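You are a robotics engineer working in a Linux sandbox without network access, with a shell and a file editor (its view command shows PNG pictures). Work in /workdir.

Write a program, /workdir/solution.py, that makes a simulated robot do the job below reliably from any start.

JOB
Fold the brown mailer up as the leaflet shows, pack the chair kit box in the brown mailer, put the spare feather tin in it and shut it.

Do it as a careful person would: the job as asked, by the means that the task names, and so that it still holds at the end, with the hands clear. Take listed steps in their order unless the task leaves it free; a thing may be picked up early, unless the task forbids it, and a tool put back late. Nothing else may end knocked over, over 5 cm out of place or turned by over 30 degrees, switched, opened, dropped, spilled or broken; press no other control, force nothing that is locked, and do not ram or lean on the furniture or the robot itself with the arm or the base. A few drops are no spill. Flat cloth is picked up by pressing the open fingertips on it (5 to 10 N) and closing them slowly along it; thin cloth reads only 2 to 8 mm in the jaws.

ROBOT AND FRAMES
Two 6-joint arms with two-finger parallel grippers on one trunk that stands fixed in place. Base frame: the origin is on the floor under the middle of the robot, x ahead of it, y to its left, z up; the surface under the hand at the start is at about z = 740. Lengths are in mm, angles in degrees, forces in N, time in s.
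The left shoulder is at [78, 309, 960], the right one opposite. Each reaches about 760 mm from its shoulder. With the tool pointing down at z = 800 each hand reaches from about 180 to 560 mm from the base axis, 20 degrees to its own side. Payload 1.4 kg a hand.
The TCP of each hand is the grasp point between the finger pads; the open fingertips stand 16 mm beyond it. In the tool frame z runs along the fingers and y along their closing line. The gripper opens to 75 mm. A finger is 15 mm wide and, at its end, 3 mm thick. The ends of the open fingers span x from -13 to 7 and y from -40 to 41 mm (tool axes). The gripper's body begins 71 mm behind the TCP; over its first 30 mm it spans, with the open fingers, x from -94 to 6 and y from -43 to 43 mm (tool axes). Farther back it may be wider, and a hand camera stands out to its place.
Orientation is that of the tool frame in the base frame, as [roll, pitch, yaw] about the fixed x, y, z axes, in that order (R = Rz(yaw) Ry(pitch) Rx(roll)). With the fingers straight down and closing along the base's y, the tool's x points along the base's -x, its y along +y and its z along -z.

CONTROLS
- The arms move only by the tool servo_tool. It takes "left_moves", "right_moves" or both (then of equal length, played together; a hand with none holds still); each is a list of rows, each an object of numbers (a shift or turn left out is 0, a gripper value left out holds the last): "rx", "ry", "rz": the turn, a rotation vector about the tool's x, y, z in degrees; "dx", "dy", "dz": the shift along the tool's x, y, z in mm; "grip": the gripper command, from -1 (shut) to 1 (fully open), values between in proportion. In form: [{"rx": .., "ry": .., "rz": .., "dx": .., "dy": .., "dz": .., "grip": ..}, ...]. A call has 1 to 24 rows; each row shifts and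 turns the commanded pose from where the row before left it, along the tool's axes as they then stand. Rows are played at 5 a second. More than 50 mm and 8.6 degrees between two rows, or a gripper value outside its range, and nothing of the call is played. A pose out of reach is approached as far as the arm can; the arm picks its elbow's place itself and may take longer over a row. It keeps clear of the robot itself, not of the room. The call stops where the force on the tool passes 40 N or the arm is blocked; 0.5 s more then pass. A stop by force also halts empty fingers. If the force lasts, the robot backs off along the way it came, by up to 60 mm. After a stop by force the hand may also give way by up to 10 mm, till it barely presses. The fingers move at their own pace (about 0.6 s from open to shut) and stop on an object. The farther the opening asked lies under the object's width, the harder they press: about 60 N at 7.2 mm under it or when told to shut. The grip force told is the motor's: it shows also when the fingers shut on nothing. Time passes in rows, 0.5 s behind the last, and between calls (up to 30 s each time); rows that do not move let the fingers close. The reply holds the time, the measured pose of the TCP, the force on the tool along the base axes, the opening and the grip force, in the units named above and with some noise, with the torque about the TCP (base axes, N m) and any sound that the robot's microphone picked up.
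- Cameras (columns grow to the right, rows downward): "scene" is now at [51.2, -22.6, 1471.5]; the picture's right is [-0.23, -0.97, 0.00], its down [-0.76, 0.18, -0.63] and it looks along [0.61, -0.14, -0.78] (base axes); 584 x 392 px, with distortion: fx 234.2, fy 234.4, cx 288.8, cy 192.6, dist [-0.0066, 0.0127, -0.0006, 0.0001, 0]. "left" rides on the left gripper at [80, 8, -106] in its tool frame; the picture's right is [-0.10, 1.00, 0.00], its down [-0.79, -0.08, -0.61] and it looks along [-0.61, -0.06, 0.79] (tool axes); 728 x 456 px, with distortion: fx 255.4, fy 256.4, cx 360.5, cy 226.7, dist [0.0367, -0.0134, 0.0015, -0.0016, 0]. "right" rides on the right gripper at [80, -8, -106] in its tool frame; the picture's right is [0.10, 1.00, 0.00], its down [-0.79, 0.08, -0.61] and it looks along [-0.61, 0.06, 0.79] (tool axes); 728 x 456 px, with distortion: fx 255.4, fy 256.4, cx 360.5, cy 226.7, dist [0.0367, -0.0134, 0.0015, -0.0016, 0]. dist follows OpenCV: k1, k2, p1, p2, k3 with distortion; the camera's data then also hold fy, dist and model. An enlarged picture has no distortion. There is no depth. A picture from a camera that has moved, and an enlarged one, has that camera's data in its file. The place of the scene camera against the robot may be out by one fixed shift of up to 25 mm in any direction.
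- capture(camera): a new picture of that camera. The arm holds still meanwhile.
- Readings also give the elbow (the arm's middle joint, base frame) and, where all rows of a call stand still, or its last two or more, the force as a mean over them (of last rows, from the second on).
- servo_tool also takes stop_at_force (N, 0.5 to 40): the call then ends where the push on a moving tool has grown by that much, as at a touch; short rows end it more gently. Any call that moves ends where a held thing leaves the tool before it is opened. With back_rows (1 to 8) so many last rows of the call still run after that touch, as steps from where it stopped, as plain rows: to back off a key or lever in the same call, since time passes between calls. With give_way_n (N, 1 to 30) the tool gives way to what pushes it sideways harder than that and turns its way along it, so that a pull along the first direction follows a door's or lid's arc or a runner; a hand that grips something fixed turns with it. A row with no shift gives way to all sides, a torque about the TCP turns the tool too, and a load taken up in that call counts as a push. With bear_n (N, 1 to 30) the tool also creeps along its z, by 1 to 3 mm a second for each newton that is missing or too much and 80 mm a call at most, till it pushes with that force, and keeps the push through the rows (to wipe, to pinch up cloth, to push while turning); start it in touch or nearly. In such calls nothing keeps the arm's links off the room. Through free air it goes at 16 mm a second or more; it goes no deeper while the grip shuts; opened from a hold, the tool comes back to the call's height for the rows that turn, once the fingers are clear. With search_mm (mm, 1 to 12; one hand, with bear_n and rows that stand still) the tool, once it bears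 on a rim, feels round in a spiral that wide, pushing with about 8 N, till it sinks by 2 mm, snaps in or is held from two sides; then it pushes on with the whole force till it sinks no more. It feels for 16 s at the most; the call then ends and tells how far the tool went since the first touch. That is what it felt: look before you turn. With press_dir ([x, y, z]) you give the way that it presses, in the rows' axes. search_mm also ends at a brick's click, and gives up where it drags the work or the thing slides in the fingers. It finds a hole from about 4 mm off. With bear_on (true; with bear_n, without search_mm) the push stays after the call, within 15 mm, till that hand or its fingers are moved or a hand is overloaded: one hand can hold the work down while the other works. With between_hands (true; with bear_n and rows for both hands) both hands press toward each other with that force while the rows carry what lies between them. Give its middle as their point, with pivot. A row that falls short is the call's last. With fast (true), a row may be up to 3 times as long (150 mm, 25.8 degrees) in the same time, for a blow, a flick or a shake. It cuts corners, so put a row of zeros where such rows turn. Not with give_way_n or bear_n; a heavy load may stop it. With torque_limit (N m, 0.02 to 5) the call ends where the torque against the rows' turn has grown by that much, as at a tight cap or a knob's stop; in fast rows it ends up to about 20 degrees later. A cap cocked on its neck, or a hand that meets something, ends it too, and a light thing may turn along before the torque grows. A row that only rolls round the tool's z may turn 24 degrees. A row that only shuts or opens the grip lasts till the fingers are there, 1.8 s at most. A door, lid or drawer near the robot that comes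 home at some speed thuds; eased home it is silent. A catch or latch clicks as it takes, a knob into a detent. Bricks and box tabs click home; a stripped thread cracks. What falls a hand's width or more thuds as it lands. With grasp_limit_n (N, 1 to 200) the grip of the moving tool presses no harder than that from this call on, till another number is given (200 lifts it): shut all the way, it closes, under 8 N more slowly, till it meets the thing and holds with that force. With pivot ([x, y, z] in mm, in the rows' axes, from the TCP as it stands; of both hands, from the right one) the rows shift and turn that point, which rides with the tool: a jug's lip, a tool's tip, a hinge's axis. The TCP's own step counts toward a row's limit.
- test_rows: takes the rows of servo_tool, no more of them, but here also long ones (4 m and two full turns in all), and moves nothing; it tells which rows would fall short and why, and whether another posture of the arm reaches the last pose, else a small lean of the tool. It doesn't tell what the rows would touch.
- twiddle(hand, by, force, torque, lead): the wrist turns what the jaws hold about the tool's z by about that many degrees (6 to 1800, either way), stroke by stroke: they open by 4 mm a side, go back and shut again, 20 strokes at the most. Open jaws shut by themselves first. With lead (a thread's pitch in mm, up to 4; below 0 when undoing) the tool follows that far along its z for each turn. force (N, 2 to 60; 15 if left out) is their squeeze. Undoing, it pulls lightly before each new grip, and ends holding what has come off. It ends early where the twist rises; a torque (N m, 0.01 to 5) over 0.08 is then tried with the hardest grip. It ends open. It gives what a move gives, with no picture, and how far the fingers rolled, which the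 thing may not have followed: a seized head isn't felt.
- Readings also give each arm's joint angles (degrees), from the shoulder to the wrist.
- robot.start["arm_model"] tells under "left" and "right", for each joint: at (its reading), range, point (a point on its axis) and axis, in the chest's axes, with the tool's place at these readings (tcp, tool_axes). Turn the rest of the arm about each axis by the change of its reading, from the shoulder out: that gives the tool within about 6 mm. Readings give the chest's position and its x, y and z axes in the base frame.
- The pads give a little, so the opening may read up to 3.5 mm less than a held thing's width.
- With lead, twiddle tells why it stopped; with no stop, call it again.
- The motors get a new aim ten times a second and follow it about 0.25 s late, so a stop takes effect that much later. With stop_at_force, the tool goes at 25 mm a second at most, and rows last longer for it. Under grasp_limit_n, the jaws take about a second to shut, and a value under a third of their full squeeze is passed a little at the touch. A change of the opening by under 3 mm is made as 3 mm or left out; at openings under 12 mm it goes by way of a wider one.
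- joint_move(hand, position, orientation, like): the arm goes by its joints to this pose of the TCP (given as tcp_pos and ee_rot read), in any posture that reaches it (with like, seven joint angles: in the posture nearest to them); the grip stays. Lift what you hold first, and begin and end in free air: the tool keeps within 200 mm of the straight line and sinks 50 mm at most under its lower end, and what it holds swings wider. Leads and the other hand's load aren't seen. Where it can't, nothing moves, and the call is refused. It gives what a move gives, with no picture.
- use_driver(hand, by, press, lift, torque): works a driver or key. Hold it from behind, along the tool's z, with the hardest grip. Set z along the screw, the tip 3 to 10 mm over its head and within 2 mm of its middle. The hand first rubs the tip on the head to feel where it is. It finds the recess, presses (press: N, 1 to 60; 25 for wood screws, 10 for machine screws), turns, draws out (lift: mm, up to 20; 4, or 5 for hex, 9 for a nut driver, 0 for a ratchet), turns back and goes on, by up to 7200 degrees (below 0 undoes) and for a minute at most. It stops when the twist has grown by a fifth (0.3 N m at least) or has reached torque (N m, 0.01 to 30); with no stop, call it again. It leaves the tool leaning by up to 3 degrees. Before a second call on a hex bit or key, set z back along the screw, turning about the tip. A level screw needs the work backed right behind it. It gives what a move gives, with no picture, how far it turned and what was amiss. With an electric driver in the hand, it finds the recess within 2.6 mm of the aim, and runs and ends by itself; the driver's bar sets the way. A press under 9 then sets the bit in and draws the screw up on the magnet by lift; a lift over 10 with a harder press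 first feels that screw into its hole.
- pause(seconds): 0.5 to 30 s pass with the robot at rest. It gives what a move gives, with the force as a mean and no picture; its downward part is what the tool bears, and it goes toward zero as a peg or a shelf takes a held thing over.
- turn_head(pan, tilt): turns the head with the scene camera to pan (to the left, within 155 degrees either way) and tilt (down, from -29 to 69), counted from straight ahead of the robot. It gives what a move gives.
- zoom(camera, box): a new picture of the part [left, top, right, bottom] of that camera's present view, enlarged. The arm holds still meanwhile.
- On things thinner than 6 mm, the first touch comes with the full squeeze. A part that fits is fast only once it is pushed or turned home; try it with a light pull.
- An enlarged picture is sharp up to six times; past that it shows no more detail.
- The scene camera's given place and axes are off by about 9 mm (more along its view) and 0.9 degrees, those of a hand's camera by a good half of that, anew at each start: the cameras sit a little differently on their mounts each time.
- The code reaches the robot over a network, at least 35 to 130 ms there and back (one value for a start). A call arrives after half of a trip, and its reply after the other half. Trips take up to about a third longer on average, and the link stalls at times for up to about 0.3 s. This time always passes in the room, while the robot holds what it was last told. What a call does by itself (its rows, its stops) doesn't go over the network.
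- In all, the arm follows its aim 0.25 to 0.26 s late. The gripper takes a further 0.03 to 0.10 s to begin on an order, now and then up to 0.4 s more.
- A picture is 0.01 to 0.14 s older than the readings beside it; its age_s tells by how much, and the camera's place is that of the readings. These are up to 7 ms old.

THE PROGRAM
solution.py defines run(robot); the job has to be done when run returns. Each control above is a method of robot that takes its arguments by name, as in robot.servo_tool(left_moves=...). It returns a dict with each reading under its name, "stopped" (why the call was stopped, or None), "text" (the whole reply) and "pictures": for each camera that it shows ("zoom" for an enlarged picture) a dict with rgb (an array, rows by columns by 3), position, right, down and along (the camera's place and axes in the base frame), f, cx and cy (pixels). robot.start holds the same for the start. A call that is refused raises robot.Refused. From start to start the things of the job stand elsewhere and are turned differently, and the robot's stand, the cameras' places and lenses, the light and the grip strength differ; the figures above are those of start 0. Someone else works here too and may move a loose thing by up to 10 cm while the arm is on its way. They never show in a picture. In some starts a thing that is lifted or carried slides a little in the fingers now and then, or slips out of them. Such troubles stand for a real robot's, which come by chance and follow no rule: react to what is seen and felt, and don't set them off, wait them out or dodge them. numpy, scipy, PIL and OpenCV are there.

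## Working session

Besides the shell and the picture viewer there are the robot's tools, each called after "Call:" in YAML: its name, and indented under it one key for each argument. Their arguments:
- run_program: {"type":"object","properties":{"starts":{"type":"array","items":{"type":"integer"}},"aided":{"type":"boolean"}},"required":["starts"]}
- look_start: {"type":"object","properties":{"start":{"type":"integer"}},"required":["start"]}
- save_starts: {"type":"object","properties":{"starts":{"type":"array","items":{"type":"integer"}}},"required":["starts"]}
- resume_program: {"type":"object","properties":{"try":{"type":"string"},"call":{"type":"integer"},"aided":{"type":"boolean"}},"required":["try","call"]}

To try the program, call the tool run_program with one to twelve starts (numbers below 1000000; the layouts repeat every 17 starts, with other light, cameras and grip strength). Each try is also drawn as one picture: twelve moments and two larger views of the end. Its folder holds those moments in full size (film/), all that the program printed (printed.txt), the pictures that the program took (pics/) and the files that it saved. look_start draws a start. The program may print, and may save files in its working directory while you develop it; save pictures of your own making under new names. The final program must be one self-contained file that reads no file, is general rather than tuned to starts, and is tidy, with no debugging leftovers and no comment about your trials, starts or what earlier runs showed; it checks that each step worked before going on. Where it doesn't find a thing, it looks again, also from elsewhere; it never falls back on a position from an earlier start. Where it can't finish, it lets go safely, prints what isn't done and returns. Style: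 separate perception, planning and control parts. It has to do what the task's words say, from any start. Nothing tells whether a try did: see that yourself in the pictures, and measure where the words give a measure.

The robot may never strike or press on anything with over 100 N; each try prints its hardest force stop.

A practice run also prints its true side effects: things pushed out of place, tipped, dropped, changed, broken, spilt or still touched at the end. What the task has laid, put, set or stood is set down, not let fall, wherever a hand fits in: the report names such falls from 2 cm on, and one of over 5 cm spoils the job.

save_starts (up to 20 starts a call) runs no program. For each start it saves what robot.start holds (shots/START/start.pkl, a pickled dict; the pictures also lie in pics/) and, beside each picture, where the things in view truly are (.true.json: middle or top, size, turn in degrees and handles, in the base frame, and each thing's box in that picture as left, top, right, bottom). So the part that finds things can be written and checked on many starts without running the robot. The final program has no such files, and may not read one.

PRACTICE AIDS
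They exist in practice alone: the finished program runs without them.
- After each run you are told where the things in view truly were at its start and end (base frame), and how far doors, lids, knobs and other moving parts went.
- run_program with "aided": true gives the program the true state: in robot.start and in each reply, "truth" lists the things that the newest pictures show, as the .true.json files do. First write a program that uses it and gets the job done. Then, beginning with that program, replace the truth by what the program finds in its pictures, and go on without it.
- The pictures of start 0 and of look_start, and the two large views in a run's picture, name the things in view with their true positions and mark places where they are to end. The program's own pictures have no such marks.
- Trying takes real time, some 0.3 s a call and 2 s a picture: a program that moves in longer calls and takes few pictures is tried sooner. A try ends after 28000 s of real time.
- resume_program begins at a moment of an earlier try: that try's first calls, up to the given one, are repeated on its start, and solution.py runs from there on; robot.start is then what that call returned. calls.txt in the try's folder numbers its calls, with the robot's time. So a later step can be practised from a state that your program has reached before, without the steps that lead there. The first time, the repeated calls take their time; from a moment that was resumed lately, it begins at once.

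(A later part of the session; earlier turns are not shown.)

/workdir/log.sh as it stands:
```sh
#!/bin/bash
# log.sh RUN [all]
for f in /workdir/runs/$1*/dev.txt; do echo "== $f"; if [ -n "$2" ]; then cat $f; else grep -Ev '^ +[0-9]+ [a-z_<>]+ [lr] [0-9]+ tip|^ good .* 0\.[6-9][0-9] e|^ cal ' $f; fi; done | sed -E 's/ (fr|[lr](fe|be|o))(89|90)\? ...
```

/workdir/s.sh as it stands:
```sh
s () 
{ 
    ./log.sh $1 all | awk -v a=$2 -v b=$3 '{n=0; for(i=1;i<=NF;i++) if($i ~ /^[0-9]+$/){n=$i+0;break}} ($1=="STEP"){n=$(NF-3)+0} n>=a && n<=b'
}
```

Call:
run_program:
  starts: [113,114,115,116,117,118,111,109]
  aided: true

```text
start 113: the program ran to its end; ended at 1071 s after 431 calls; force stops 0; side effects: none; picture: runs/122_start113/film.png
truly, at the start (base frame, mm): brown mailer middle [262.0, -311.0, 741.0], turned -87.0 degrees; chair kit box middle [356.0, 214.0, 751.0], turned 178.0 degrees; brown mailer inside top [266.0, -310.0, 743.0], turned -87.0 degrees; spare feather tin middle [349.0, -27.0, 749.0], turned 124.0 degrees; brown mailer back wall middle [346.0, -307.0, 741.0], turned to -0.0 degrees (shut 90.0, open 0.0); brown mailer left inner wall middle [252.0, -104.0, 741.0], turned to -0.0 degrees (shut 90.0, open 0.0); brown mailer front wall middle [178.0, -315.0, 741.0], turned to 0.0 degrees (shut 90.0, open 0.0); brown mailer right outer wall middle [269.0, -446.0, 741.0], turned to -0.0 degrees (shut 90.0, open 0.0); brown mailer right back ear middle [350.0, -429.0, 741.0], turned to 0.0 degrees (shut 90.0, open 0.0); brown mailer left wall top middle [254.0, -139.0, 741.0], turned to -0.0 degrees (shut 90.0, open 0.0); brown mailer right front ear middle [185.0, -437.0, 741.0], turned to -0.0 degrees (shut 90.0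, open 0.0); brown mailer right wall top middle [270.0, -482.0, 741.0], turned to -0.0 degrees (shut 90.0, open 0.0); brown mailer lid middle [428.0, -303.0, 741.0], turned to -0.0 degrees (shut 90.0, open 0.0); brown mailer left outer wall middle [256.0, -175.0, 741.0], turned to -0.0 degrees (shut 90.0, open 0.0); brown mailer left back ear middle [339.0, -184.0, 741.0], turned to 0.0 degrees (shut 90.0, open 0.0); brown mailer right lid wing middle [434.0, -418.0, 741.0], turned to 0.0 degrees (shut 90.0, open 0.0)
truly, at the end (base frame, mm): brown mailer middle [349.0, -70.0, 741.0], turned -73.0 degrees; chair kit box middle [353.0, -96.0, 754.0], turned 107.0 degrees; spare feather tin middle [330.0, -19.0, 752.0], turned 166.0 degrees; brown mailer right wall top middle [378.0, -166.0, 806.0], turned to 91.2 degrees (shut 90.0, open 0.0)
truly, parts that move: brown mailer back wall turns from 90 (shut) to 0 (open) degrees: -0 at the start, -0.1 to 159.9 on the way, 91.2 at the end; brown mailer left inner wall turns from 90 (shut) to 0 (open) degrees: -0 at the start, -0 to 110.1 on the way, 97.6 at the end; brown mailer front wall turns from 90 (shut) to 0 (open) degrees: 0 at the start, 0 to 132.7 on the way, 89.2 at the end; brown mailer right outer wall turns from 90 (shut) to 0 (open) degrees: -0 at the start, -0 to 90.4 on the way, 89.6 at the end; brown mailer right back ear turns from 90 (shut) to 0 (open) degrees: 0 at the start, -69 to 146.3 on the way, 89.4 at the end; brown mailer left wall top turns from 90 (shut) to 0 (open) degrees: -0 at the start, -0.1 to 99.3 on the way, 81.7 at the end; brown mailer right front ear turns from 90 (shut) to 0 (open) degrees: -0 at the start, -0.1 to 150.5 on the way, 89.4 at the end; brown mailer right wall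 top turns from 90 (shut) to 0 (open) degrees: -0 at the start, -0.1 to 98 on the way, 91.2 at the end
0 1 2 2 2 2 3 4 5 6 Trouble in the step "lock the right wall": the mailer does not look as expected
7 Trouble in the step "fold the left front ear in": the right hand fell short
7 8 9 10 11 12 13 14 15 DONE []

start 114: the program ran to its end; ended at 935 s after 373 calls; force stops 0; side effects: none; picture: runs/122_start114/film.png
truly, at the start (base frame, mm): brown mailer middle [329.0, -244.0, 741.0], turned -91.0 degrees; chair kit box middle [233.0, 151.0, 751.0], turned 85.0 degrees; brown mailer inside top [333.0, -244.0, 743.0], turned -91.0 degrees; spare feather tin middle [364.0, 66.0, 749.0], turned -46.0 degrees; brown mailer back wall middle [413.0, -246.0, 741.0], turned to -0.0 degrees (shut 90.0, open 0.0); brown mailer front wall middle [245.0, -243.0, 741.0], turned to 0.0 degrees (shut 90.0, open 0.0); brown mailer right outer wall middle [327.0, -380.0, 741.0], turned to -0.0 degrees (shut 90.0, open 0.0); brown mailer right back ear middle [410.0, -368.0, 741.0], turned to 0.0 degrees (shut 90.0, open 0.0); brown mailer right front ear middle [245.0, -366.0, 741.0], turned to -0.0 degrees (shut 90.0, open 0.0); brown mailer right wall top middle [326.0, -416.0, 741.0], turned to -0.0 degrees (shut 90.0, open 0.0); brown mailer lid middle [496.0, -247.0, 741.0], turned to -0.0 degrees (shut 90.0, open 0.0); brown mailer left back ear middle [414.0, -123.0, 741.0], turned to 0.0 degrees (shut 90.0, open 0.0); brown mailer left outer wall middle [331.0, -108.0, 741.0], turned to -0.0 degrees (shut 90.0, open 0.0); brown mailer right lid wing middle [493.0, -363.0, 741.0], turned to 0.0 degrees (shut 90.0, open 0.0); brown mailer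 right inner wall middle [326.0, -451.0, 741.0], turned to -0.0 degrees (shut 90.0, open 0.0); brown mailer left front ear middle [249.0, -120.0, 741.0], turned to -0.0 degrees (shut 90.0, open 0.0)
truly, at the end (base frame, mm): brown mailer middle [362.0, -71.0, 741.0], turned -73.0 degrees; spare feather tin middle [344.0, -17.0, 752.0], turned -65.0 degrees; brown mailer right wall top middle [391.0, -167.0, 807.0], turned to 82.5 degrees (shut 90.0, open 0.0); brown mailer right outer wall middle [392.0, -170.0, 774.0], turned to 89.6 degrees (shut 90.0, open 0.0); brown mailer right inner wall middle [390.0, -163.0, 776.0], turned to 96.8 degrees (shut 90.0, open 0.0)
truly, parts that move: brown mailer back wall turns from 90 (shut) to 0 (open) degrees: -0 at the start, -0.1 to 160.3 on the way, 91.2 at the end; brown mailer front wall turns from 90 (shut) to 0 (open) degrees: 0 at the start, 0 to 130.9 on the way, 89.2 at the end; brown mailer right outer wall turns from 90 (shut) to 0 (open) degrees: -0 at the start, -0.5 to 90.4 on the way, 89.6 at the end; brown mailer right back ear turns from 90 (shut) to 0 (open) degrees: 0 at the start, -70.4 to 148.5 on the way, 89.4 at the end; brown mailer right front ear turns from 90 (shut) to 0 (open) degrees: -0 at the start, -0.1 to 152.1 on the way, 89.5 at the end; brown mailer right wall top turns from 90 (shut) to 0 (open) degrees: -0 at the start, -0.1 to 97.8 on the way, 82.5 at the end; brown mailer lid turns from 90 (shut) to 0 (open) degrees: -0 at the start, -45.4 to 91.5 on the way, 91.5 at the end; brown mailer left back ear turns from 90 (shut) to 0 (open) degrees: 0 at the start, -70.4 to 146.2 on the way, 89.5 at the end
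0 1 2 Trouble in the step "fold the front wall up": the right hand fell short
2 2 2 2 3 4 5 6 7 8 9 10 11 12 13 14 15 DONE []

start 115: the program ran to its end; ended at 899 s after 360 calls; force stops 0; side effects: none; picture: runs/122_start115/film.png
truly, at the start (base frame, mm): brown mailer middle [357.0, -107.0, 741.0], turned -42.0 degrees; chair kit box middle [374.0, 287.0, 751.0], turned 113.0 degrees; brown mailer inside top [360.0, -104.0, 743.0], turned -42.0 degrees; spare feather tin middle [321.0, 175.0, 749.0], turned -100.0 degrees; brown mailer front wall middle [301.0, -169.0, 741.0], turned to 0.0 degrees (shut 90.0, open 0.0); brown mailer left lid wing middle [383.0, 94.0, 741.0], turned to 0.0 degrees (shut 90.0, open 0.0); brown mailer left front ear middle [211.0, -86.0, 741.0], turned to -0.0 degrees (shut 90.0, open 0.0); brown mailer left outer wall middle [256.0, -16.0, 741.0], turned to -0.0 degrees (shut 90.0, open 0.0); brown mailer back wall middle [414.0, -44.0, 741.0], turned to -0.0 degrees (shut 90.0, open 0.0); brown mailer left back ear middle [322.0, 37.0, 741.0], turned to 0.0 degrees (shut 90.0, open 0.0); brown mailer left wall top middle [230.0, 8.0, 741.0], turned to -0.0 degrees (shut 90.0, open 0.0); brown mailer right front ear middle [393.0, -250.0, 741.0], turned to -0.0 degrees (shut 90.0, open 0.0); brown mailer right outer wall middle [458.0, -198.0, 741.0], turned to -0.0 degrees (shut 90.0, open 0.0); brown mailer lid middle [469.0, 17.0, 741.0], turned to -0.0 degrees (shut 90.0, open 0.0); brown mailer tuck flap middle [522.0, 76.0, 741.0], turned to -0.0 degrees (shut 90.0, open 0.0); brown mailer left inner wall middle [204.0, 32.0, 741.0], turned to -0.0 degrees (shut 90.0, open 0.0)
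truly, at the end (base frame, mm): brown mailer middle [350.0, -70.0, 741.0], turned -73.0 degrees; spare feather tin middle [332.0, -16.0, 752.0], turned -56.0 degrees; brown mailer right wall top middle [379.0, -165.0, 807.0], turned to 81.4 degrees (shut 90.0, open 0.0)
truly, parts that move: brown mailer front wall turns from 90 (shut) to 0 (open) degrees: 0 at the start, 0 to 131.6 on the way, 89.2 at the end; brown mailer left lid wing turns from 90 (shut) to 0 (open) degrees: 0 at the start, 0 to 172 on the way, 99.8 at the end; brown mailer left front ear turns from 90 (shut) to 0 (open) degrees: -0 at the start, -0 to 152.1 on the way, 89.5 at the end; brown mailer left outer wall turns from 90 (shut) to 0 (open) degrees: -0 at the start, -0.1 to 90.4 on the way, 89.6 at the end; brown mailer back wall turns from 90 (shut) to 0 (open) degrees: -0 at the start, -0.1 to 160.2 on the way, 91.2 at the end; brown mailer left back ear turns from 90 (shut) to 0 (open) degrees: 0 at the start, -69.8 to 143.7 on the way, 89.5 at the end; brown mailer left wall top turns from 90 (shut) to 0 (open) degrees: -0 at the start, -0 to 99.5 on the way, 82.9 at the end; brown mailer right front ear turns from 90 (shut) to 0 (open) degrees: -0 at the start, -0 to 150.9 on the way, 89.5 at the end
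0 1 2 2 2 2 2 3 4 5 6 7 8 9 10 11 12 13 14 15 DONE []

start 116: the program ran to its end; ended at 830 s after 336 calls; force stops 0; side effects: none; picture: runs/122_start116/film.png
truly, at the start (base frame, mm): brown mailer middle [326.0, -97.0, 741.0], turned -95.0 degrees; chair kit box middle [296.0, 391.0, 751.0], turned -1.0 degrees; brown mailer inside top [330.0, -97.0, 743.0], turned -95.0 degrees; spare feather tin middle [230.0, 296.0, 749.0], turned -84.0 degrees; mailer leaflet middle [561.0, 343.0, 873.0], turned -90.0 degrees; brown mailer right inner wall middle [309.0, -303.0, 741.0], turned to -0.0 degrees (shut 90.0, open 0.0); brown mailer left inner wall middle [342.0, 110.0, 741.0], turned to -0.0 degrees (shut 90.0, open 0.0); brown mailer right wall top middle [312.0, -268.0, 741.0], turned to -0.0 degrees (shut 90.0, open 0.0); brown mailer left wall top middle [339.0, 75.0, 741.0], turned to -0.0 degrees (shut 90.0, open 0.0); brown mailer right back ear middle [398.0, -225.0, 741.0], turned to 0.0 degrees (shut 90.0, open 0.0); brown mailer right outer wall middle [315.0, -232.0, 741.0], turned to -0.0 degrees (shut 90.0, open 0.0); brown mailer left outer wall middle [336.0, 39.0, 741.0], turned to -0.0 degrees (shut 90.0, open 0.0); brown mailer right lid wing middle [482.0, -225.0, 741.0], turned to 0.0 degrees (shut 90.0, open 0.0); brown mailer left front ear middle [253.0, 32.0, 741.0], turned to -0.0 degrees (shut 90.0, open 0.0); brown mailer left back ear middle [418.0, 19.0, 741.0], turned to 0.0 degrees (shut 90.0, open 0.0); brown mailer right front ear middle [234.0, -212.0, 741.0], turned to -0.0 degrees (shut 90.0, open 0.0)
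truly, at the end (base frame, mm): brown mailer middle [356.0, -67.0, 741.0], turned -73.0 degrees; spare feather tin middle [339.0, -15.0, 752.0], turned -71.0 degrees; mailer leaflet middle [561.0, 343.0, 873.0], turned -90.0 degrees; brown mailer right wall top middle [385.0, -163.0, 807.0], turned to 80.9 degrees (shut 90.0, open 0.0)
truly, parts that move: brown mailer right inner wall turns from 90 (shut) to 0 (open) degrees: -0 at the start, -0.1 to 109.2 on the way, 98.4 at the end; brown mailer left inner wall turns from 90 (shut) to 0 (open) degrees: -0 at the start, -0 to 100.2 on the way, 94.6 at the end; brown mailer right wall top turns from 90 (shut) to 0 (open) degrees: -0 at the start, -0 to 98 on the way, 80.9 at the end; brown mailer left wall top turns from 90 (shut) to 0 (open) degrees: -0 at the start, -0.1 to 98.1 on the way, 84.7 at the end; brown mailer right back ear turns from 90 (shut) to 0 (open) degrees: 0 at the start, -70.1 to 146.6 on the way, 89.5 at the end; brown mailer right outer wall turns from 90 (shut) to 0 (open) degrees: -0 at the start, -0 to 90.4 on the way, 89.6 at the end; brown mailer left outer wall turns from 90 (shut) to 0 (open) degrees: -0 at the start, -0.1 to 90.4 on the way, 89.6 at the end; brown mailer right lid wing turns from 90 (shut) to 0 (open) degrees: 0 at the start, 0 to 172 on the way, 99.9 at the end
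0 1 2 2 2 2 2 3 4 5 6 7 8 9 10 11 12 13 14 15 DONE []

start 117: the program ran to its end; ended at 970 s after 410 calls; force stops 1, the hardest at 40 N; side effects: none; picture: runs/122_start117/film.png
truly, at the start (base frame, mm): brown mailer middle [264.0, -251.0, 741.0], turned -67.0 degrees; chair kit box middle [335.0, 213.0, 751.0], turned 108.0 degrees; brown mailer inside top [268.0, -250.0, 743.0], turned -67.0 degrees; spare feather tin middle [201.0, 95.0, 749.0], turned -12.0 degrees; brown mailer back wall middle [341.0, -218.0, 741.0], turned to -0.0 degrees (shut 90.0, open 0.0); brown mailer right back ear middle [389.0, -331.0, 741.0], turned to 0.0 degrees (shut 90.0, open 0.0); brown mailer lid middle [417.0, -185.0, 741.0], turned to -0.0 degrees (shut 90.0, open 0.0); brown mailer front wall middle [187.0, -284.0, 741.0], turned to 0.0 degrees (shut 90.0, open 0.0); brown mailer right outer wall middle [318.0, -376.0, 741.0], turned to -0.0 degrees (shut 90.0, open 0.0); brown mailer left back ear middle [291.0, -106.0, 741.0], turned to 0.0 degrees (shut 90.0, open 0.0); brown mailer left outer wall middle [210.0, -126.0, 741.0], turned to -0.0 degrees (shut 90.0, open 0.0); brown mailer right lid wing middle [463.0, -291.0, 741.0], turned to 0.0 degrees (shut 90.0, open 0.0); brown mailer right wall top middle [333.0, -409.0, 741.0], turned to -0.0 degrees (shut 90.0, open 0.0); brown mailer right front ear middle [237.0, -396.0, 741.0], turned to -0.0 degrees (shut 90.0, open 0.0); brown mailer left lid wing middle [370.0, -79.0, 741.0], turned to 0.0 degrees (shut 90.0, open 0.0); brown mailer left inner wall middle [182.0, -61.0, 741.0], turned to -0.0 degrees (shut 90.0, open 0.0)
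truly, at the end (base frame, mm): brown mailer middle [349.0, -49.0, 741.0], turned -72.0 degrees; chair kit box middle [353.0, -77.0, 754.0], turned 109.0 degrees; brown mailer inside top [353.0, -48.0, 743.0], turned -72.0 degrees; spare feather tin middle [329.0, 2.0, 752.0], turned -58.0 degrees
truly, parts that move: brown mailer back wall turns from 90 (shut) to 0 (open) degrees: -0 at the start, -0.1 to 159.9 on the way, 91.2 at the end; brown mailer right back ear turns from 90 (shut) to 0 (open) degrees: 0 at the start, -68.1 to 145.8 on the way, 89.5 at the end; brown mailer lid turns from 90 (shut) to 0 (open) degrees: -0 at the start, -42.9 to 91.5 on the way, 91.5 at the end; brown mailer front wall turns from 90 (shut) to 0 (open) degrees: 0 at the start, 0 to 132.2 on the way, 89.2 at the end; brown mailer right outer wall turns from 90 (shut) to 0 (open) degrees: -0 at the start, -0.1 to 90.4 on the way, 89.6 at the end; brown mailer left back ear turns from 90 (shut) to 0 (open) degrees: 0 at the start, -68.1 to 144.8 on the way, 89.5 at the end; brown mailer left outer wall turns from 90 (shut) to 0 (open) degrees: -0 at the start, -0.1 to 90.4 on the way, 89.6 at the end; brown mailer right lid wing turns from 90 (shut) to 0 (open) degrees: 0 at the start, 0 to 172 on the way, 99.8 at the end
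0 1 2 Trouble in the step "fold the front wall up": the right hand was stopped: stopped in row 5 (right hand): the force on the tool passed its limit at 40 N (the readings are from after the stop); the commanded pose is now the measured one
2 2 2 2 3 4 5 6 7 8 9 10 11 12 12 13 14 15 DONE []

start 118: the program ran to its end; ended at 869 s after 342 calls; force stops 0; side effects: none; picture: runs/122_start118/film.png
truly, at the start (base frame, mm): brown mailer middle [348.0, -336.0, 741.0], turned -46.0 degrees; chair kit box middle [364.0, 134.0, 751.0], turned -43.0 degrees; brown mailer inside top [351.0, -333.0, 743.0], turned -46.0 degrees; spare feather tin middle [375.0, 31.0, 749.0], turned -55.0 degrees; brown mailer left front ear middle [204.0, -304.0, 741.0], turned to -0.0 degrees (shut 90.0, open 0.0); brown mailer front wall middle [287.0, -394.0, 741.0], turned to 0.0 degrees (shut 90.0, open 0.0); brown mailer left outer wall middle [254.0, -238.0, 741.0], turned to -0.0 degrees (shut 90.0, open 0.0); brown mailer left wall top middle [229.0, -212.0, 741.0], turned to -0.0 degrees (shut 90.0, open 0.0); brown mailer left inner wall middle [205.0, -186.0, 741.0], turned to -0.0 degrees (shut 90.0, open 0.0); brown mailer left back ear middle [323.0, -191.0, 741.0], turned to 0.0 degrees (shut 90.0, open 0.0); brown mailer back wall middle [409.0, -278.0, 741.0], turned to -0.0 degrees (shut 90.0, open 0.0); brown mailer right front ear middle [373.0, -482.0, 741.0], turned to -0.0 degrees (shut 90.0, open 0.0); mailer leaflet middle [593.0, 175.0, 873.0], turned -100.0 degrees; brown mailer right outer wall middle [442.0, -435.0, 741.0], turned to -0.0 degrees (shut 90.0, open 0.0); brown mailer right back ear middle [492.0, -368.0, 741.0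], turned to 0.0 degrees (shut 90.0, open 0.0); brown mailer left lid wing middle [388.0, -138.0, 741.0], turned to 0.0 degrees (shut 90.0, open 0.0)
truly, at the end (base frame, mm): brown mailer middle [364.0, -68.0, 741.0], turned -72.0 degrees; spare feather tin middle [344.0, -15.0, 752.0], turned -11.0 degrees; brown mailer right wall top middle [396.0, -163.0, 807.0], turned to 81.6 degrees (shut 90.0, open 0.0); brown mailer right outer wall middle [397.0, -166.0, 774.0], turned to 89.6 degrees (shut 90.0, open 0.0)
truly, parts that move: brown mailer left front ear turns from 90 (shut) to 0 (open) degrees: -0 at the start, -0 to 146.7 on the way, 89.5 at the end; brown mailer front wall turns from 90 (shut) to 0 (open) degrees: 0 at the start, 0 to 131.7 on the way, 89.2 at the end; brown mailer left outer wall turns from 90 (shut) to 0 (open) degrees: -0 at the start, -0.1 to 90.4 on the way, 89.6 at the end; brown mailer left wall top turns from 90 (shut) to 0 (open) degrees: -0 at the start, -0 to 99.3 on the way, 82.2 at the end; brown mailer left inner wall turns from 90 (shut) to 0 (open) degrees: -0 at the start, -0 to 109.4 on the way, 97.1 at the end; brown mailer left back ear turns from 90 (shut) to 0 (open) degrees: 0 at the start, -68.7 to 145.2 on the way, 89.5 at the end; brown mailer back wall turns from 90 (shut) to 0 (open) degrees: -0 at the start, -0.4 to 160 on the way, 91.2 at the end; brown mailer right front ear turns from 90 (shut) to 0 (open) degrees: -0 at the start, -0 to 150.7 on the way, 89.5 at the end
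0 1 2 2 2 3 4 5 6 7 8 9 10 11 12 13 14 15 DONE []

start 111: the program ran to its end; ended at 1039 s after 402 calls; force stops 3, the hardest at 40 N; side effects: none; picture: runs/122_start111/film.png
truly, at the start (base frame, mm): brown mailer middle [445.0, -173.0, 741.0], turned -97.0 degrees; chair kit box middle [432.0, 157.0, 751.0], turned 117.0 degrees; brown mailer inside top [449.0, -173.0, 743.0], turned -97.0 degrees; spare feather tin middle [301.0, 21.0, 749.0], turned 55.0 degrees; brown mailer right front ear middle [348.0, -284.0, 741.0], turned to -0.0 degrees (shut 90.0, open 0.0); brown mailer right outer wall middle [428.0, -308.0, 741.0], turned to -0.0 degrees (shut 90.0, open 0.0); brown mailer right wall top middle [423.0, -343.0, 741.0], turned to -0.0 degrees (shut 90.0, open 0.0); brown mailer right inner wall middle [419.0, -378.0, 741.0], turned to -0.0 degrees (shut 90.0, open 0.0); brown mailer front wall middle [362.0, -162.0, 741.0], turned to 0.0 degrees (shut 90.0, open 0.0); brown mailer right back ear middle [511.0, -305.0, 741.0], turned to 0.0 degrees (shut 90.0, open 0.0); brown mailer back wall middle [529.0, -184.0, 741.0], turned to -0.0 degrees (shut 90.0, open 0.0); brown mailer right lid wing middle [595.0, -309.0, 741.0], turned to 0.0 degrees (shut 90.0, open 0.0); brown mailer left front ear middle [379.0, -41.0, 741.0], turned to -0.0 degrees (shut 90.0, open 0.0); brown mailer lid middle [610.0, -194.0, 741.0], turned to -0.0 degrees (shut 90.0, open 0.0); brown mailer left outer wall middle [463.0, -38.0, 741.0], turned to -0.0 degrees (shut 90.0, open 0.0); brown mailer left back ear middle [543.0, -62.0, 741.0], turned to 0.0 degrees (shut 90.0, open 0.0)
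truly, at the end (base frame, mm): brown mailer middle [348.0, -68.0, 741.0], turned -73.0 degrees; brown mailer inside top [352.0, -67.0, 743.0], turned -73.0 degrees; spare feather tin middle [330.0, -12.0, 752.0], turned 34.0 degrees; brown mailer right wall top middle [378.0, -164.0, 807.0], turned to 83.4 degrees (shut 90.0, open 0.0)
truly, parts that move: brown mailer right front ear turns from 90 (shut) to 0 (open) degrees: -0 at the start, -0.6 to 150.6 on the way, 89.4 at the end; brown mailer right outer wall turns from 90 (shut) to 0 (open) degrees: -0 at the start, -0 to 90.4 on the way, 89.6 at the end; brown mailer right wall top turns from 90 (shut) to 0 (open) degrees: -0 at the start, -0.1 to 97.9 on the way, 83.4 at the end; brown mailer right inner wall turns from 90 (shut) to 0 (open) degrees: -0 at the start, -0.1 to 109.5 on the way, 95.9 at the end; brown mailer front wall turns from 90 (shut) to 0 (open) degrees: 0 at the start, 0 to 130.8 on the way, 89.2 at the end; brown mailer right back ear turns from 90 (shut) to 0 (open) degrees: 0 at the start, -71.2 to 150 on the way, 89.4 at the end; brown mailer back wall turns from 90 (shut) to 0 (open) degrees: -0 at the start, -0.1 to 160.6 on the way, 91.2 at the end; brown mailer right lid wing turns from 90 (shut) to 0 (open) degrees: 0 at the start, 0 to 171.4 on the way, 99.4 at the end
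0 1 2 Trouble in the step "fold the front wall up": the right hand was stopped: stopped in row 3 (right hand): the force on the tool passed its limit at 40 N (the readings are from after the stop); the commanded pose is now the measured one
2 Trouble in the step "fold the front wall up": the right hand was stopped: stopped in row 5 (right hand): the force on the tool passed its limit at 40 N (the readings are from after the stop); the commanded pose is now the measured one
2 2 Trouble in the step "fold the front wall up": the right hand was stopped: stopped in row 22 (right hand): the force on the tool passed its limit at 40 N (the readings are from after the stop); the commanded pose is now the measured one
2 2 2 3 Trouble in the step "fold the back wall up": the finger missed the lid
3 4 5 6 7 8 9 10 11 12 13 14 15 DONE []

start 109: the program ran to its end; ended at 801 s after 328 calls; force stops 0; side effects: none; picture: runs/122_start109/film.png
truly, at the start (base frame, mm): brown mailer middle [408.0, -96.0, 741.0], turned -89.0 degrees; chair kit box middle [422.0, 315.0, 751.0], turned 169.0 degrees; brown mailer inside top [412.0, -96.0, 743.0], turned -89.0 degrees; spare feather tin middle [489.0, 209.0, 749.0], turned 166.0 degrees; brown mailer right inner wall middle [410.0, -303.0, 741.0], turned to -0.0 degrees (shut 90.0, open 0.0); brown mailer right wall top middle [410.0, -268.0, 741.0], turned to -0.0 degrees (shut 90.0, open 0.0); brown mailer right outer wall middle [410.0, -232.0, 741.0], turned to -0.0 degrees (shut 90.0, open 0.0); brown mailer right front ear middle [327.0, -219.0, 741.0], turned to -0.0 degrees (shut 90.0, open 0.0); brown mailer right back ear middle [492.0, -218.0, 741.0], turned to 0.0 degrees (shut 90.0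, open 0.0); brown mailer right lid wing middle [576.0, -210.0, 741.0], turned to 0.0 degrees (shut 90.0, open 0.0); brown mailer front wall middle [325.0, -97.0, 741.0], turned to 0.0 degrees (shut 90.0, open 0.0)
truly, at the end (base frame, mm): brown mailer middle [357.0, -62.0, 741.0], turned -73.0 degrees; brown mailer inside top [360.0, -61.0, 743.0], turned -73.0 degrees; spare feather tin middle [340.0, -11.0, 752.0], turned 150.0 degrees; brown mailer right wall top middle [386.0, -158.0, 807.0], turned to 80.8 degrees (shut 90.0, open 0.0); brown mailer right outer wall middle [387.0, -161.0, 774.0], turned to 89.6 degrees (shut 90.0, open 0.0)
truly, parts that move: brown mailer right inner wall turns from 90 (shut) to 0 (open) degrees: -0 at the start, -0.1 to 110 on the way, 98.4 at the end; brown mailer right wall top turns from 90 (shut) to 0 (open) degrees: -0 at the start, -0.1 to 98.2 on the way, 80.8 at the end; brown mailer right outer wall turns from 90 (shut) to 0 (open) degrees: -0 at the start, -0 to 90.4 on the way, 89.6 at the end; brown mailer right front ear turns from 90 (shut) to 0 (open) degrees: -0 at the start, -0.1 to 150.9 on the way, 89.5 at the end; brown mailer right back ear turns from 90 (shut) to 0 (open) degrees: 0 at the start, -67.4 to 153.1 on the way, 89.5 at the end; brown mailer right lid wing turns from 90 (shut) to 0 (open) degrees: 0 at the start, 0 to 172 on the way, 99.5 at the end; brown mailer front wall turns from 90 (shut) to 0 (open) degrees: 0 at the start, 0 to 131.5 on the way, 89.2 at the end; brown mailer left back ear turns from 90 (shut) to 0 (open) degrees: 0 at the start, -67.4 to 148.2 on the way, 89.5 at the end
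0 1 2 2 2 2 3 4 5 6 7 8 9 10 11 12 13 14 15 DONE []
```

```bash
cd /workdir; ./brief.sh 122 | cut -c1-420; grep -h stance runs/122_*/dev.txt | awk '{print $3,$4,$5,$6,$7}' | uniq -c | paste -sd'|'
```

```text
== /workdir/runs/122_start109/dev.txt
survey [408.1 -80.2 -0 ] leaflet [602 344 -1] table [255 -490] {kit: [426 , 329.5, -12 ], tin: [491.5, 223 , 0 ]}
 [0@8] [1@36] [2@62] [2@80] [2@87] slip@93 [2@96] [3@106] C [4@140] [5@153] C [6@161] slip@174 slip@175 slip@176 click [7@188] C [8@208] C [9@216] slip@224 click [10@235] [11@244] C [12@266] [13@279] C  [14@292] [15@311] slip@321 {328 0.35 e[-1.5 -0.4 0.8] } 
END 328 800.8 real 862 [356 -67 17] e[-1.5 -0.4 0.8] fr90? ba91? li85? tu88? lfe90? lbe90? lo90? lt82? li97? lw90? rfe90 rbe90? ro90 rt82 ri97? rw90?
== /workdir/runs/122_start111/dev.txt
survey [437.2 -159.8 -6.9] leaflet [568 276 0] table [245 -590] {kit: [421., 169., -62], tin: [291., 33., 0]}
 [0@8] [1@37] [2@64] aside-tin aside-tin   
  TROUBLE 102 the right hand was stopped: stopped in row 3 (right hand): the force on the tool passed its limit at 40 N  ['crack_front_wall', 'grip', 'play', 'play']
  [2@108]   
  TROUBLE 119 the right hand was stopped: stopped in row 5 (right hand): the force on the tool passed its limit at 40 N  ['crack_front_wall', 'grip', 'play', 'play']
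  [2@125] [2@131]  
  TROUBLE 134 the right hand was stopped: stopped in row 22 (right hand): the force on the tool passed its limit at 40 N  ['roll_front_wall', 'move', 'move', 'play', 'play']
  [2@140] [2@146] [2@152] [3@161] C 
  TROUBLE 184 the finger missed the lid ['lever_under_lid']
  [3@191] [4@222] [5@235] C [6@243] click [7@264] C [8@283] C [9@291] C slip@301 click [10@311] [11@320] C [12@342] [13@355] C  [14@368] [15@387] 
END 402 1039.0 real 1147 [351 -67 18] e[-0.5 -1.2 0.5] fr90? ba92? li87? tu88? lfe90? lbe90? lo90? lt82? li97? lw90? rfe90 rbe90? ro90? rt82 ri97? rw90?
== /workdir/runs/122_start113/dev.txt
survey [249.5 -303.1 3 ] leaflet [432 166 1] table [95 -695] {kit: [341 , 220.5, -2 ], tin: [334.5, -19.5, 0 ]}
 [0@8] [1@39] [2@68]  [2@96] [2@103] [2@109] [3@118] aside-tin aside-tin C [4@184] C [5@199] C [6@207] C click {234 0.22 e[-1.5 -1.1 -0.3] ro7(90) rt0(80) ri0(99)} 
  TROUBLE 234 the mailer does not look as expected ['look', 'look']
  {239 0.58 e[-0.7 -1.1 0.6] rfe75(90) rbe75(90) rt61(80) ri116(99)} [7@240] {242 0.59 e[-0.7 -0.3 0.6] rfe75(90) rbe75(90) rt61(80) ri116(99)}  
  TROUBLE 243 the right hand fell short ['prepare', 'g', 'take', 'move', 'move', 'play', 'play']
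   {246 0.55 e[-0.7 -0.9 0.6] rfe75(90) rbe75(90) rt61(80) ri116(100)} {249 0.56 e[-0.7 -0.9 0.6] rfe75(90) rbe75(90) rt61(80) ri116(100)} [7@250] {254 0.50 e[-0.7 -0.9 0.6] rfe75(90) rt61(80) ri116(100)} {258 0.50 e[-0.7 -0.9 0.9] rfe75(90) rt61(80) ri116(100)} C {260 0.50 e[0.3 -0.5 0.7] rfe75(90) rt61(80) ri116(100)} {264 0.53 e[0.3 -0.5 0.7] rfe75(90) rbe75(90) rt61(80) ri116(100)} {267 0.54 e[0.3 -0.5 0.7] rfe75
END 431 1071.0 real 1248 [354 -72 17] e[-0.5 -1.7 0.1] fr90? ba92? li86? tu88? lfe90? lbe90? lo90? lt82? li97? lw90? rfe7589 rbe75? ro91? rt6191 ri116? rw90?
== /workdir/runs/122_start114/dev.txt
survey [347 -233.8 -1.1] leaflet [464 218 1] table [125 -645] {kit: [252., 160., 84], tin: [382., 75., 0]}
 [0@8] [1@36] [2@63]  
  TROUBLE 70 the right hand fell short ['crack_front_wall', 'move', 'move', 'play', 'play']
  [2@76] [2@104] [2@110] [2@116] [3@125] aside-tin C C [4@181] C [5@196] C [6@205] C slip@220 click [7@230] C [8@250] C [9@261] C slip@272 click {283 0.33 e[1 -0.1 -0.5] } [10@283] [11@292] C [12@314] [13@327] C [14@340] [15@358] {373 0.31 e[-1.1 -0.5 -0.1] } 
END 373 934.6 real 1022 [355 -68 17] e[-1.1 -0.5 -0.1] fr90? ba91? li85? tu88? lfe90? lbe90? lo90? lt82? li97? lw90? rfe90 rbe90? ro90 rt82 ri97 rw90?
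== /workdir/runs/122_start115/dev.txt
survey [379 -96.5 48.3] leaflet [566 320 1] table [225 -545] {kit: [394.5, 297.5, -67 ], tin: [341.5, 183.5, 0 ]}
 [0@8] [1@37] [2@64] [2@87] [2@93] [2@99] [2@105] [3@114] C [4@148] [5@161] C [6@169] C slip@184 click [7@194] C [8@214] C [9@222] aside-kit aside-tin C click [10@271] [11@280] C [12@300] [13@313] C [14@326] [15@345] 
END 360 899.0 real 1014 [352 -67 17] e[-0.1 -0.4 0.1] fr90? ba92? li87? tu88? lfe90? lbe90? lo90? lt82? li97? lw90? rfe90 rbe90? ro90? rt82 ri97? rw90?
== /workdir/runs/122_start116/dev.txt
survey [330.9 -108.8 -4.1] leaflet [470 334 2] table [165 -515] {kit: [298., 377., 0], tin: [232., 281., 0]}
 [0@8] [1@37] [2@64] [2@87] [2@93] [2@99] [2@105] slip@109 slip@110 slip@111 slip@112 slip@113 [3@125] {138 0.57 e[1.6 -3.7 -0.4] } [4@157] [5@170] C [6@178] slip@191 click [7@201] C [8@221] C [9@230] C click [10@247] [11@256] C [12@277] [13@290] C [14@303] [15@321] 
END 336 830.1 real 947 [351 -69 17] e[-0.2 -1.3 -0.5] fr90? ba91? li90? tu88? lfe90? lbe90? lo90? lt82? li97? lw90? rfe90 rbe90? ro90? rt82 ri97? rw90?
== /workdir/runs/122_start117/dev.txt
survey [269.7 -234.1 22.2] leaflet [444 198 -1] table [110 -640] {kit: [352., 229., -73], tin: [216 , 111.5, 0 ]}
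 [0@8] [1@37] [2@63]  
  TROUBLE 76 the right hand was stopped: stopped in row 5 (right hand): the force on the tool passed its limit at 40 N  ['crack_front_wall', 'grip', 'play', 'play']
  [2@82] [2@100] [2@106] [2@112] [3@121] C C [4@168] C [5@183] C [6@191] C slip@206 click [7@220] C [8@241] C [9@255] aside-kit C slip@287 click {297 0.43 e[1.6 -4 -0.7] } [10@297] C {299 0.34 e[1.2 -2.2 -0.6] } [11@308] C [12@330] [12@343] [13@358] C [14@372] [15@390] C slip@402 
END 410 969.9 real 1088 [346 -53 17] e[1.9 -2.5 -0.4] fr90 ba91 li84 tu88 lfe90 lbe90 lo90 lt82 li97 lw90 rfe90 rbe90 ro90 rt82 ri97 rw90
== /workdir/runs/122_start118/dev.txt
survey [340.4 -335.4 42.9] leaflet [504 194 -10] table [195 -655] {kit: [363.5, 134 , -44 ], tin: [372.5, 30.5, 0 ]}
 [0@8] [1@38] [2@65] [2@83] [2@89] [3@98] aside-tin aside-tin C {145 0.32 e[0.4 -2.3 0.5] } [4@164] C [5@179] C {187 0.57 e[-0.8 -1.5 1.1] lbe-32(-21)} [6@187] click [7@209] C [8@228] C [9@236] C click {253 0.33 e[0.9 -2.6 -0.2] } [10@253] [11@262] C [12@283] [13@296] C [14@309] [15@327] 
END 342 868.5 real 939 [358 -68 18] e[-0.8 -0.3 0.7] fr90? ba91? li88? tu88? lfe90? lbe90? lo90? lt82? li97? lw90? rfe90 rbe90? ro90 rt82 ri97? rw90?
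      3 right -35 10 180 38|      1 right -60 10 180 38|      3 right -60 10 0 38|      1 right -35 0 180 38|      3 right -35 10 180 38|      4 right -60 0 180 38|      1 right 60 -10 0 43|      2 right -35 10 180 38|      1 right -60 0 180 43|      1 right -60 0 180 38|      2 right -60 -10 180 38|      3 right -35 -10 180 38|      1 right -35 10 0 38|      1 right -60 0 0 38|      1 right -35 10 0 38|      2 right -60 10 0 38|      5 right -60 0 180 38|      3 right -60 0 180 43
```

View /workdir/runs/122_start113/film.png

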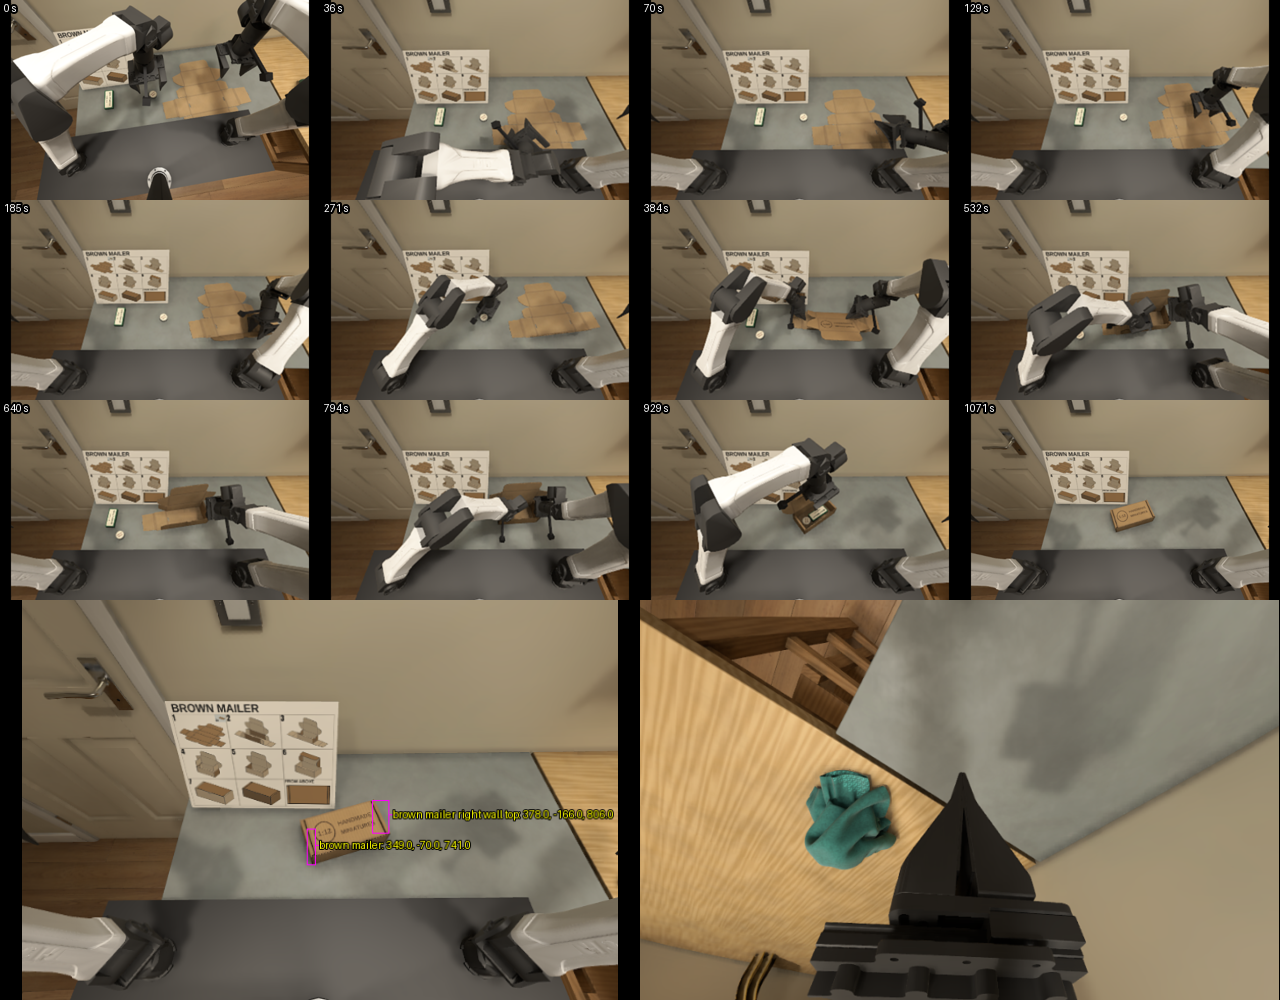

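```bash
cd /workdir; grep "look\|STEP" runs/122_start113/dev.txt | awk '/^STEP 6/{p=1} p' | sed -E 's/ (fr|ba|lfe|lbe|lo|lt|lw|rw|tu|rfe|rbe)[-0-9]+\??(\([-0-9]+\))?//g' | cut -c1-150 | awk '{k=$(NF-2) $(NF-1) $NF; if($1=="STEP"||k!=last) print; if($1!="STEP")last=k}'; . s.sh;  s 122_start113 226 246 | cut -c1-250
```

```text
STEP 6 lock the right wall call 207 t=481.5 real 516 
 look 209 0.54:141 [334 -153 7] e[-0.9 -2.1 1 ] li7(0)
 look 214 0.52:118/0.51:110 [333 -154 6] e[-0.5 -0.9 0.1] li6(0)
 look 219 0.53:128 [333 -150 7] e[-0.5 -1.1 0.7] li6(0) ro7 rt0(3) ri0(3)
 look 234 0.20:38/0.05:9/0.03:1/0.21:44/0.19:36/-0.01:-3/-0.06:-16/0.22:46/0.18:36/0.04:7/0.01:-7 [333 -150 7] e[-1.5 -1.1 -0.3] li6(0) ro7(90) rt0(80
TROUBLE 234 the mailer does not look as expected ['look', 'look']
 look 236 -0.05:-12/0.52:91/0.47:72 [334 -149 8] e[-0.7 -0.3 0.6] ro90? rt82 ri97
 look 239 0.55:212/0.55:212/0.58:212 [334 -150 8] e[-0.7 -1.1 0.6] ro91 rt61(80) ri116(99)
STEP 7 fold the left front ear in call 240 t=568.8 real 666 
 look 246 0.55:210/0.55:208/0.55:205/0.53:201 [334 -151 8] e[-0.7 -0.9 0.6] ro91 rt61(80) ri116(100)
STEP 7 fold the left front ear in call 250 t=596.6 real 706 
 look 254 0.50:110 [334 -151 8] e[-0.7 -0.9 0.6] ro91? rt61(80) ri116(100)
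 look 258 0.50:114 [334 -151 8] e[-0.7 -0.9 0.9] ro91 rt61(80) ri116(100)
 look 271 0.50:152 [361 -149 8] e[-1.7 -0.5 -0.5] ro91 rt61(81) ri116(100)
STEP 8 fold the left back ear in call 278 t=674.6 real 782 
 look 281 0.51:199 [364 -151 7] e[-0.7 -0.9 0.2] ro91 rt61(80) ri116(99)
 look 288 0.45:152 [380 -144 3] e[-1.3 -0.1 0.7] ro91 rt61(95) ri116(85)
 look 302 0.57:198 [326 -349 11] e[-0.2 -0.9 -0 ] ro91 rt61(94) ri116(86)
STEP 9 lock the left wall call 311 t=761.2 real 887 
 look 333 0.45:129/0.34:71/0.07:23 [373 -206 4] e[-1.1 -0.9 -0.3] li97 ro91 rt61(94) ri116(87)
STEP 10 crease the tuck flap call 333 t=811.8 real 951 
STEP 11 pack the kit call 344 t=840.3 real 989 
 look 351 0.51:191 [366 -85 35] e[-1.7 -0.3 -0.1] li-21? li97? ro91? rt61? ri116?
STEP 12 pack the tin call 366 t=897.3 real 1048 {'kit': array([-3.3, -24.2, -89.9])}
STEP 13 fold the left wing in call 379 t=933.1 real 1078 {'kit': array([-3.3, -24.2, -89.9]), 'tin': array([-4.8, 55.4, -34.9])}
 look 381 0.52:167 [365 -86 35] e[-0.5 -1.1 0.2] li-22 li97 ro91 rt61(92) ri116(87)
 look 385 0.46:140 [367 -86 34] e[-0.3 -1.1 0.3] li-22 li97 ro91 rt61(92) ri116(88)
 look 392 0.44:131/0.29:93/0.32:97 [350 -72 17] e[-0.3 -0.7 0.8] li-19? li97 ro91 rt61(93) ri116(88)
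STEP 14 fold the right wing in call 392 t=969.2 real 1124 {'kit': array([-3.3, -24.2, -89.9]), 'tin': array([-4.8, 55.4, -34.9])}
 look 398 0.44:173 [350 -71 17] e[-1.3 -1.9 -0.2] li-19? li97? ro91 rt61(92) ri116?
 look 402 0.40:73 [350 -70 17] e[-1.3 -1.1 -0.2] li-21(-24) li97 ro91? rt61(92) ri116?
 look 406 0.45:99 [350 -70 17] e[-1.3 -1.1 -0.2] li-20(-24) li97 ro91? rt61(92) ri116(88)
 look 411 0.46:98/0.24:56/0.26:56 [350 -71 17] e[-1.3 -0.9 0.1] li-20? li97 ro91 rt61(91) ri116?
STEP 15 shut the lid call 411 t=1018.0 real 1185 {'kit': array([-3.3, -24.2, -89.9]), 'tin': array([-4.8, 55.4, -34.9])}
 look 419 0.43:167 [350 -71 17] e[-1.3 -0.9 0.1] li-19(-24) li97 ro91? rt61(91) ri116(88)
 look 431 0.39:113/0.34:95/0.24:49 [354 -72 17] e[-0.5 -1.7 0.1] li86? li97? ro91? rt61(91) ri116?
 226 fold_side r 4 tip [-12 -100 90] lead [1 2 0] 0.1 F [1 0 -1] w 39.6
 227 park r 1 tip [-27 -111 103] lead [1 2 -0] 0.2 F [0 -1 -2] w 39.6
 228 park r 2 tip [-12 -99 149] lead [0 1 0] 0.2 F [5 3 1] w 39.6
 229 park r 9 tip [-157 -358 244] lead [1 0 -1] 0.0 F [-2 6 -4] w 39.6
 look 234 0.20:38/0.05:9/0.03:1/0.21:44/0.19:36/-0.01:-3/-0.06:-16/0.22:46/0.18:36/0.04:7/0.01:-7 [333 -150 7] e[-1.5 -1.1 -0.3] ba87 li6(0) lbe-34(-30) lw4(-1) rfe91 ro7(90) rt0(8
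TROUBLE 234 the mailer does not look as expected ['look', 'look']
 235 let_go l 24 tip [-70 60 82] lead [-0 -2 5] 0.5 F [0 1 -2] w 72.5
 look 236 -0.05:-12/0.52:91/0.47:72 [334 -149 8] e[-0.7 -0.3 0.6] ba90 lbe-34(-30) lw4(-1)
 237 park l 2 tip [-68 87 147] lead [1 0 4] 0.4 F [-0 0 -1] w 72.5
 238 park l 18 tip [-34 690 241] lead [-0 0 4] 0.3 F [4 3 2] w 72.5
 look 239 0.55:212/0.55:212/0.58:212 [334 -150 8] e[-0.7 -1.1 0.6] ba90? lbe-30? rfe75(90) rbe75(90) ro91 rt61(80) ri116(99)
 good 240 kit [352 256 -2] 0.92 e[-2.7 -0.9 1 ]
 good 240 tin [257 197 0] 0.86 e[-2.7 -2.4 0 ]
STEP 7 fold the left front ear in call 240 t=568.8 real 666 
 take 240 ('right', 'side', -6, 34, 0)
 241 approach r 9 tip [-42 -103 86] lead [-1 3 -1] 0.2 F [0 0 0] w 39.6
 look 242 0.59:192 [334 -149 8] e[-0.7 -0.3 0.6] ba90 lbe-30 rfe75(90) rbe75(90) ro91 rt61(80) ri116(99)
 >> 243 right hand out of reach, approached as far as the arm can: row 4 (row 4: the arm would meet the robot's body; short by 11.0 mm and 0.0 degrees)
 243 take r 16 tip [-25 -101 64] lead [0 0 -0] 0.0 F [-0 -0 1] w 39.6
TROUBLE 243 the right hand fell short ['prepare', 'g', 'take', 'move', 'move', 'play', 'play']
 >> 244 right hand out of reach, approached as far as the arm can: row 1 (row 1: the arm would meet the robot's body; short by 19.0 mm and 0.0 degrees)
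 244 let_go r 17 tip [-26 -102 63] lead [-0 -0 0] 0.0 F [1 2 0] w 8.6
 245 back_off r 10 tip [-62 -102 126] lead [2 -1 2] 0.4 F [0 -2 -4] w 30.5
 look 246 0.55:210/0.55:208/0.55:205/0.53:201 [334 -151 8] e[-0.7 -0.9 0.6] ba90 tu-2 lbe-30 lw-3 rfe75(90) rbe75(90) ro91 rt61(80) ri116(100)
```

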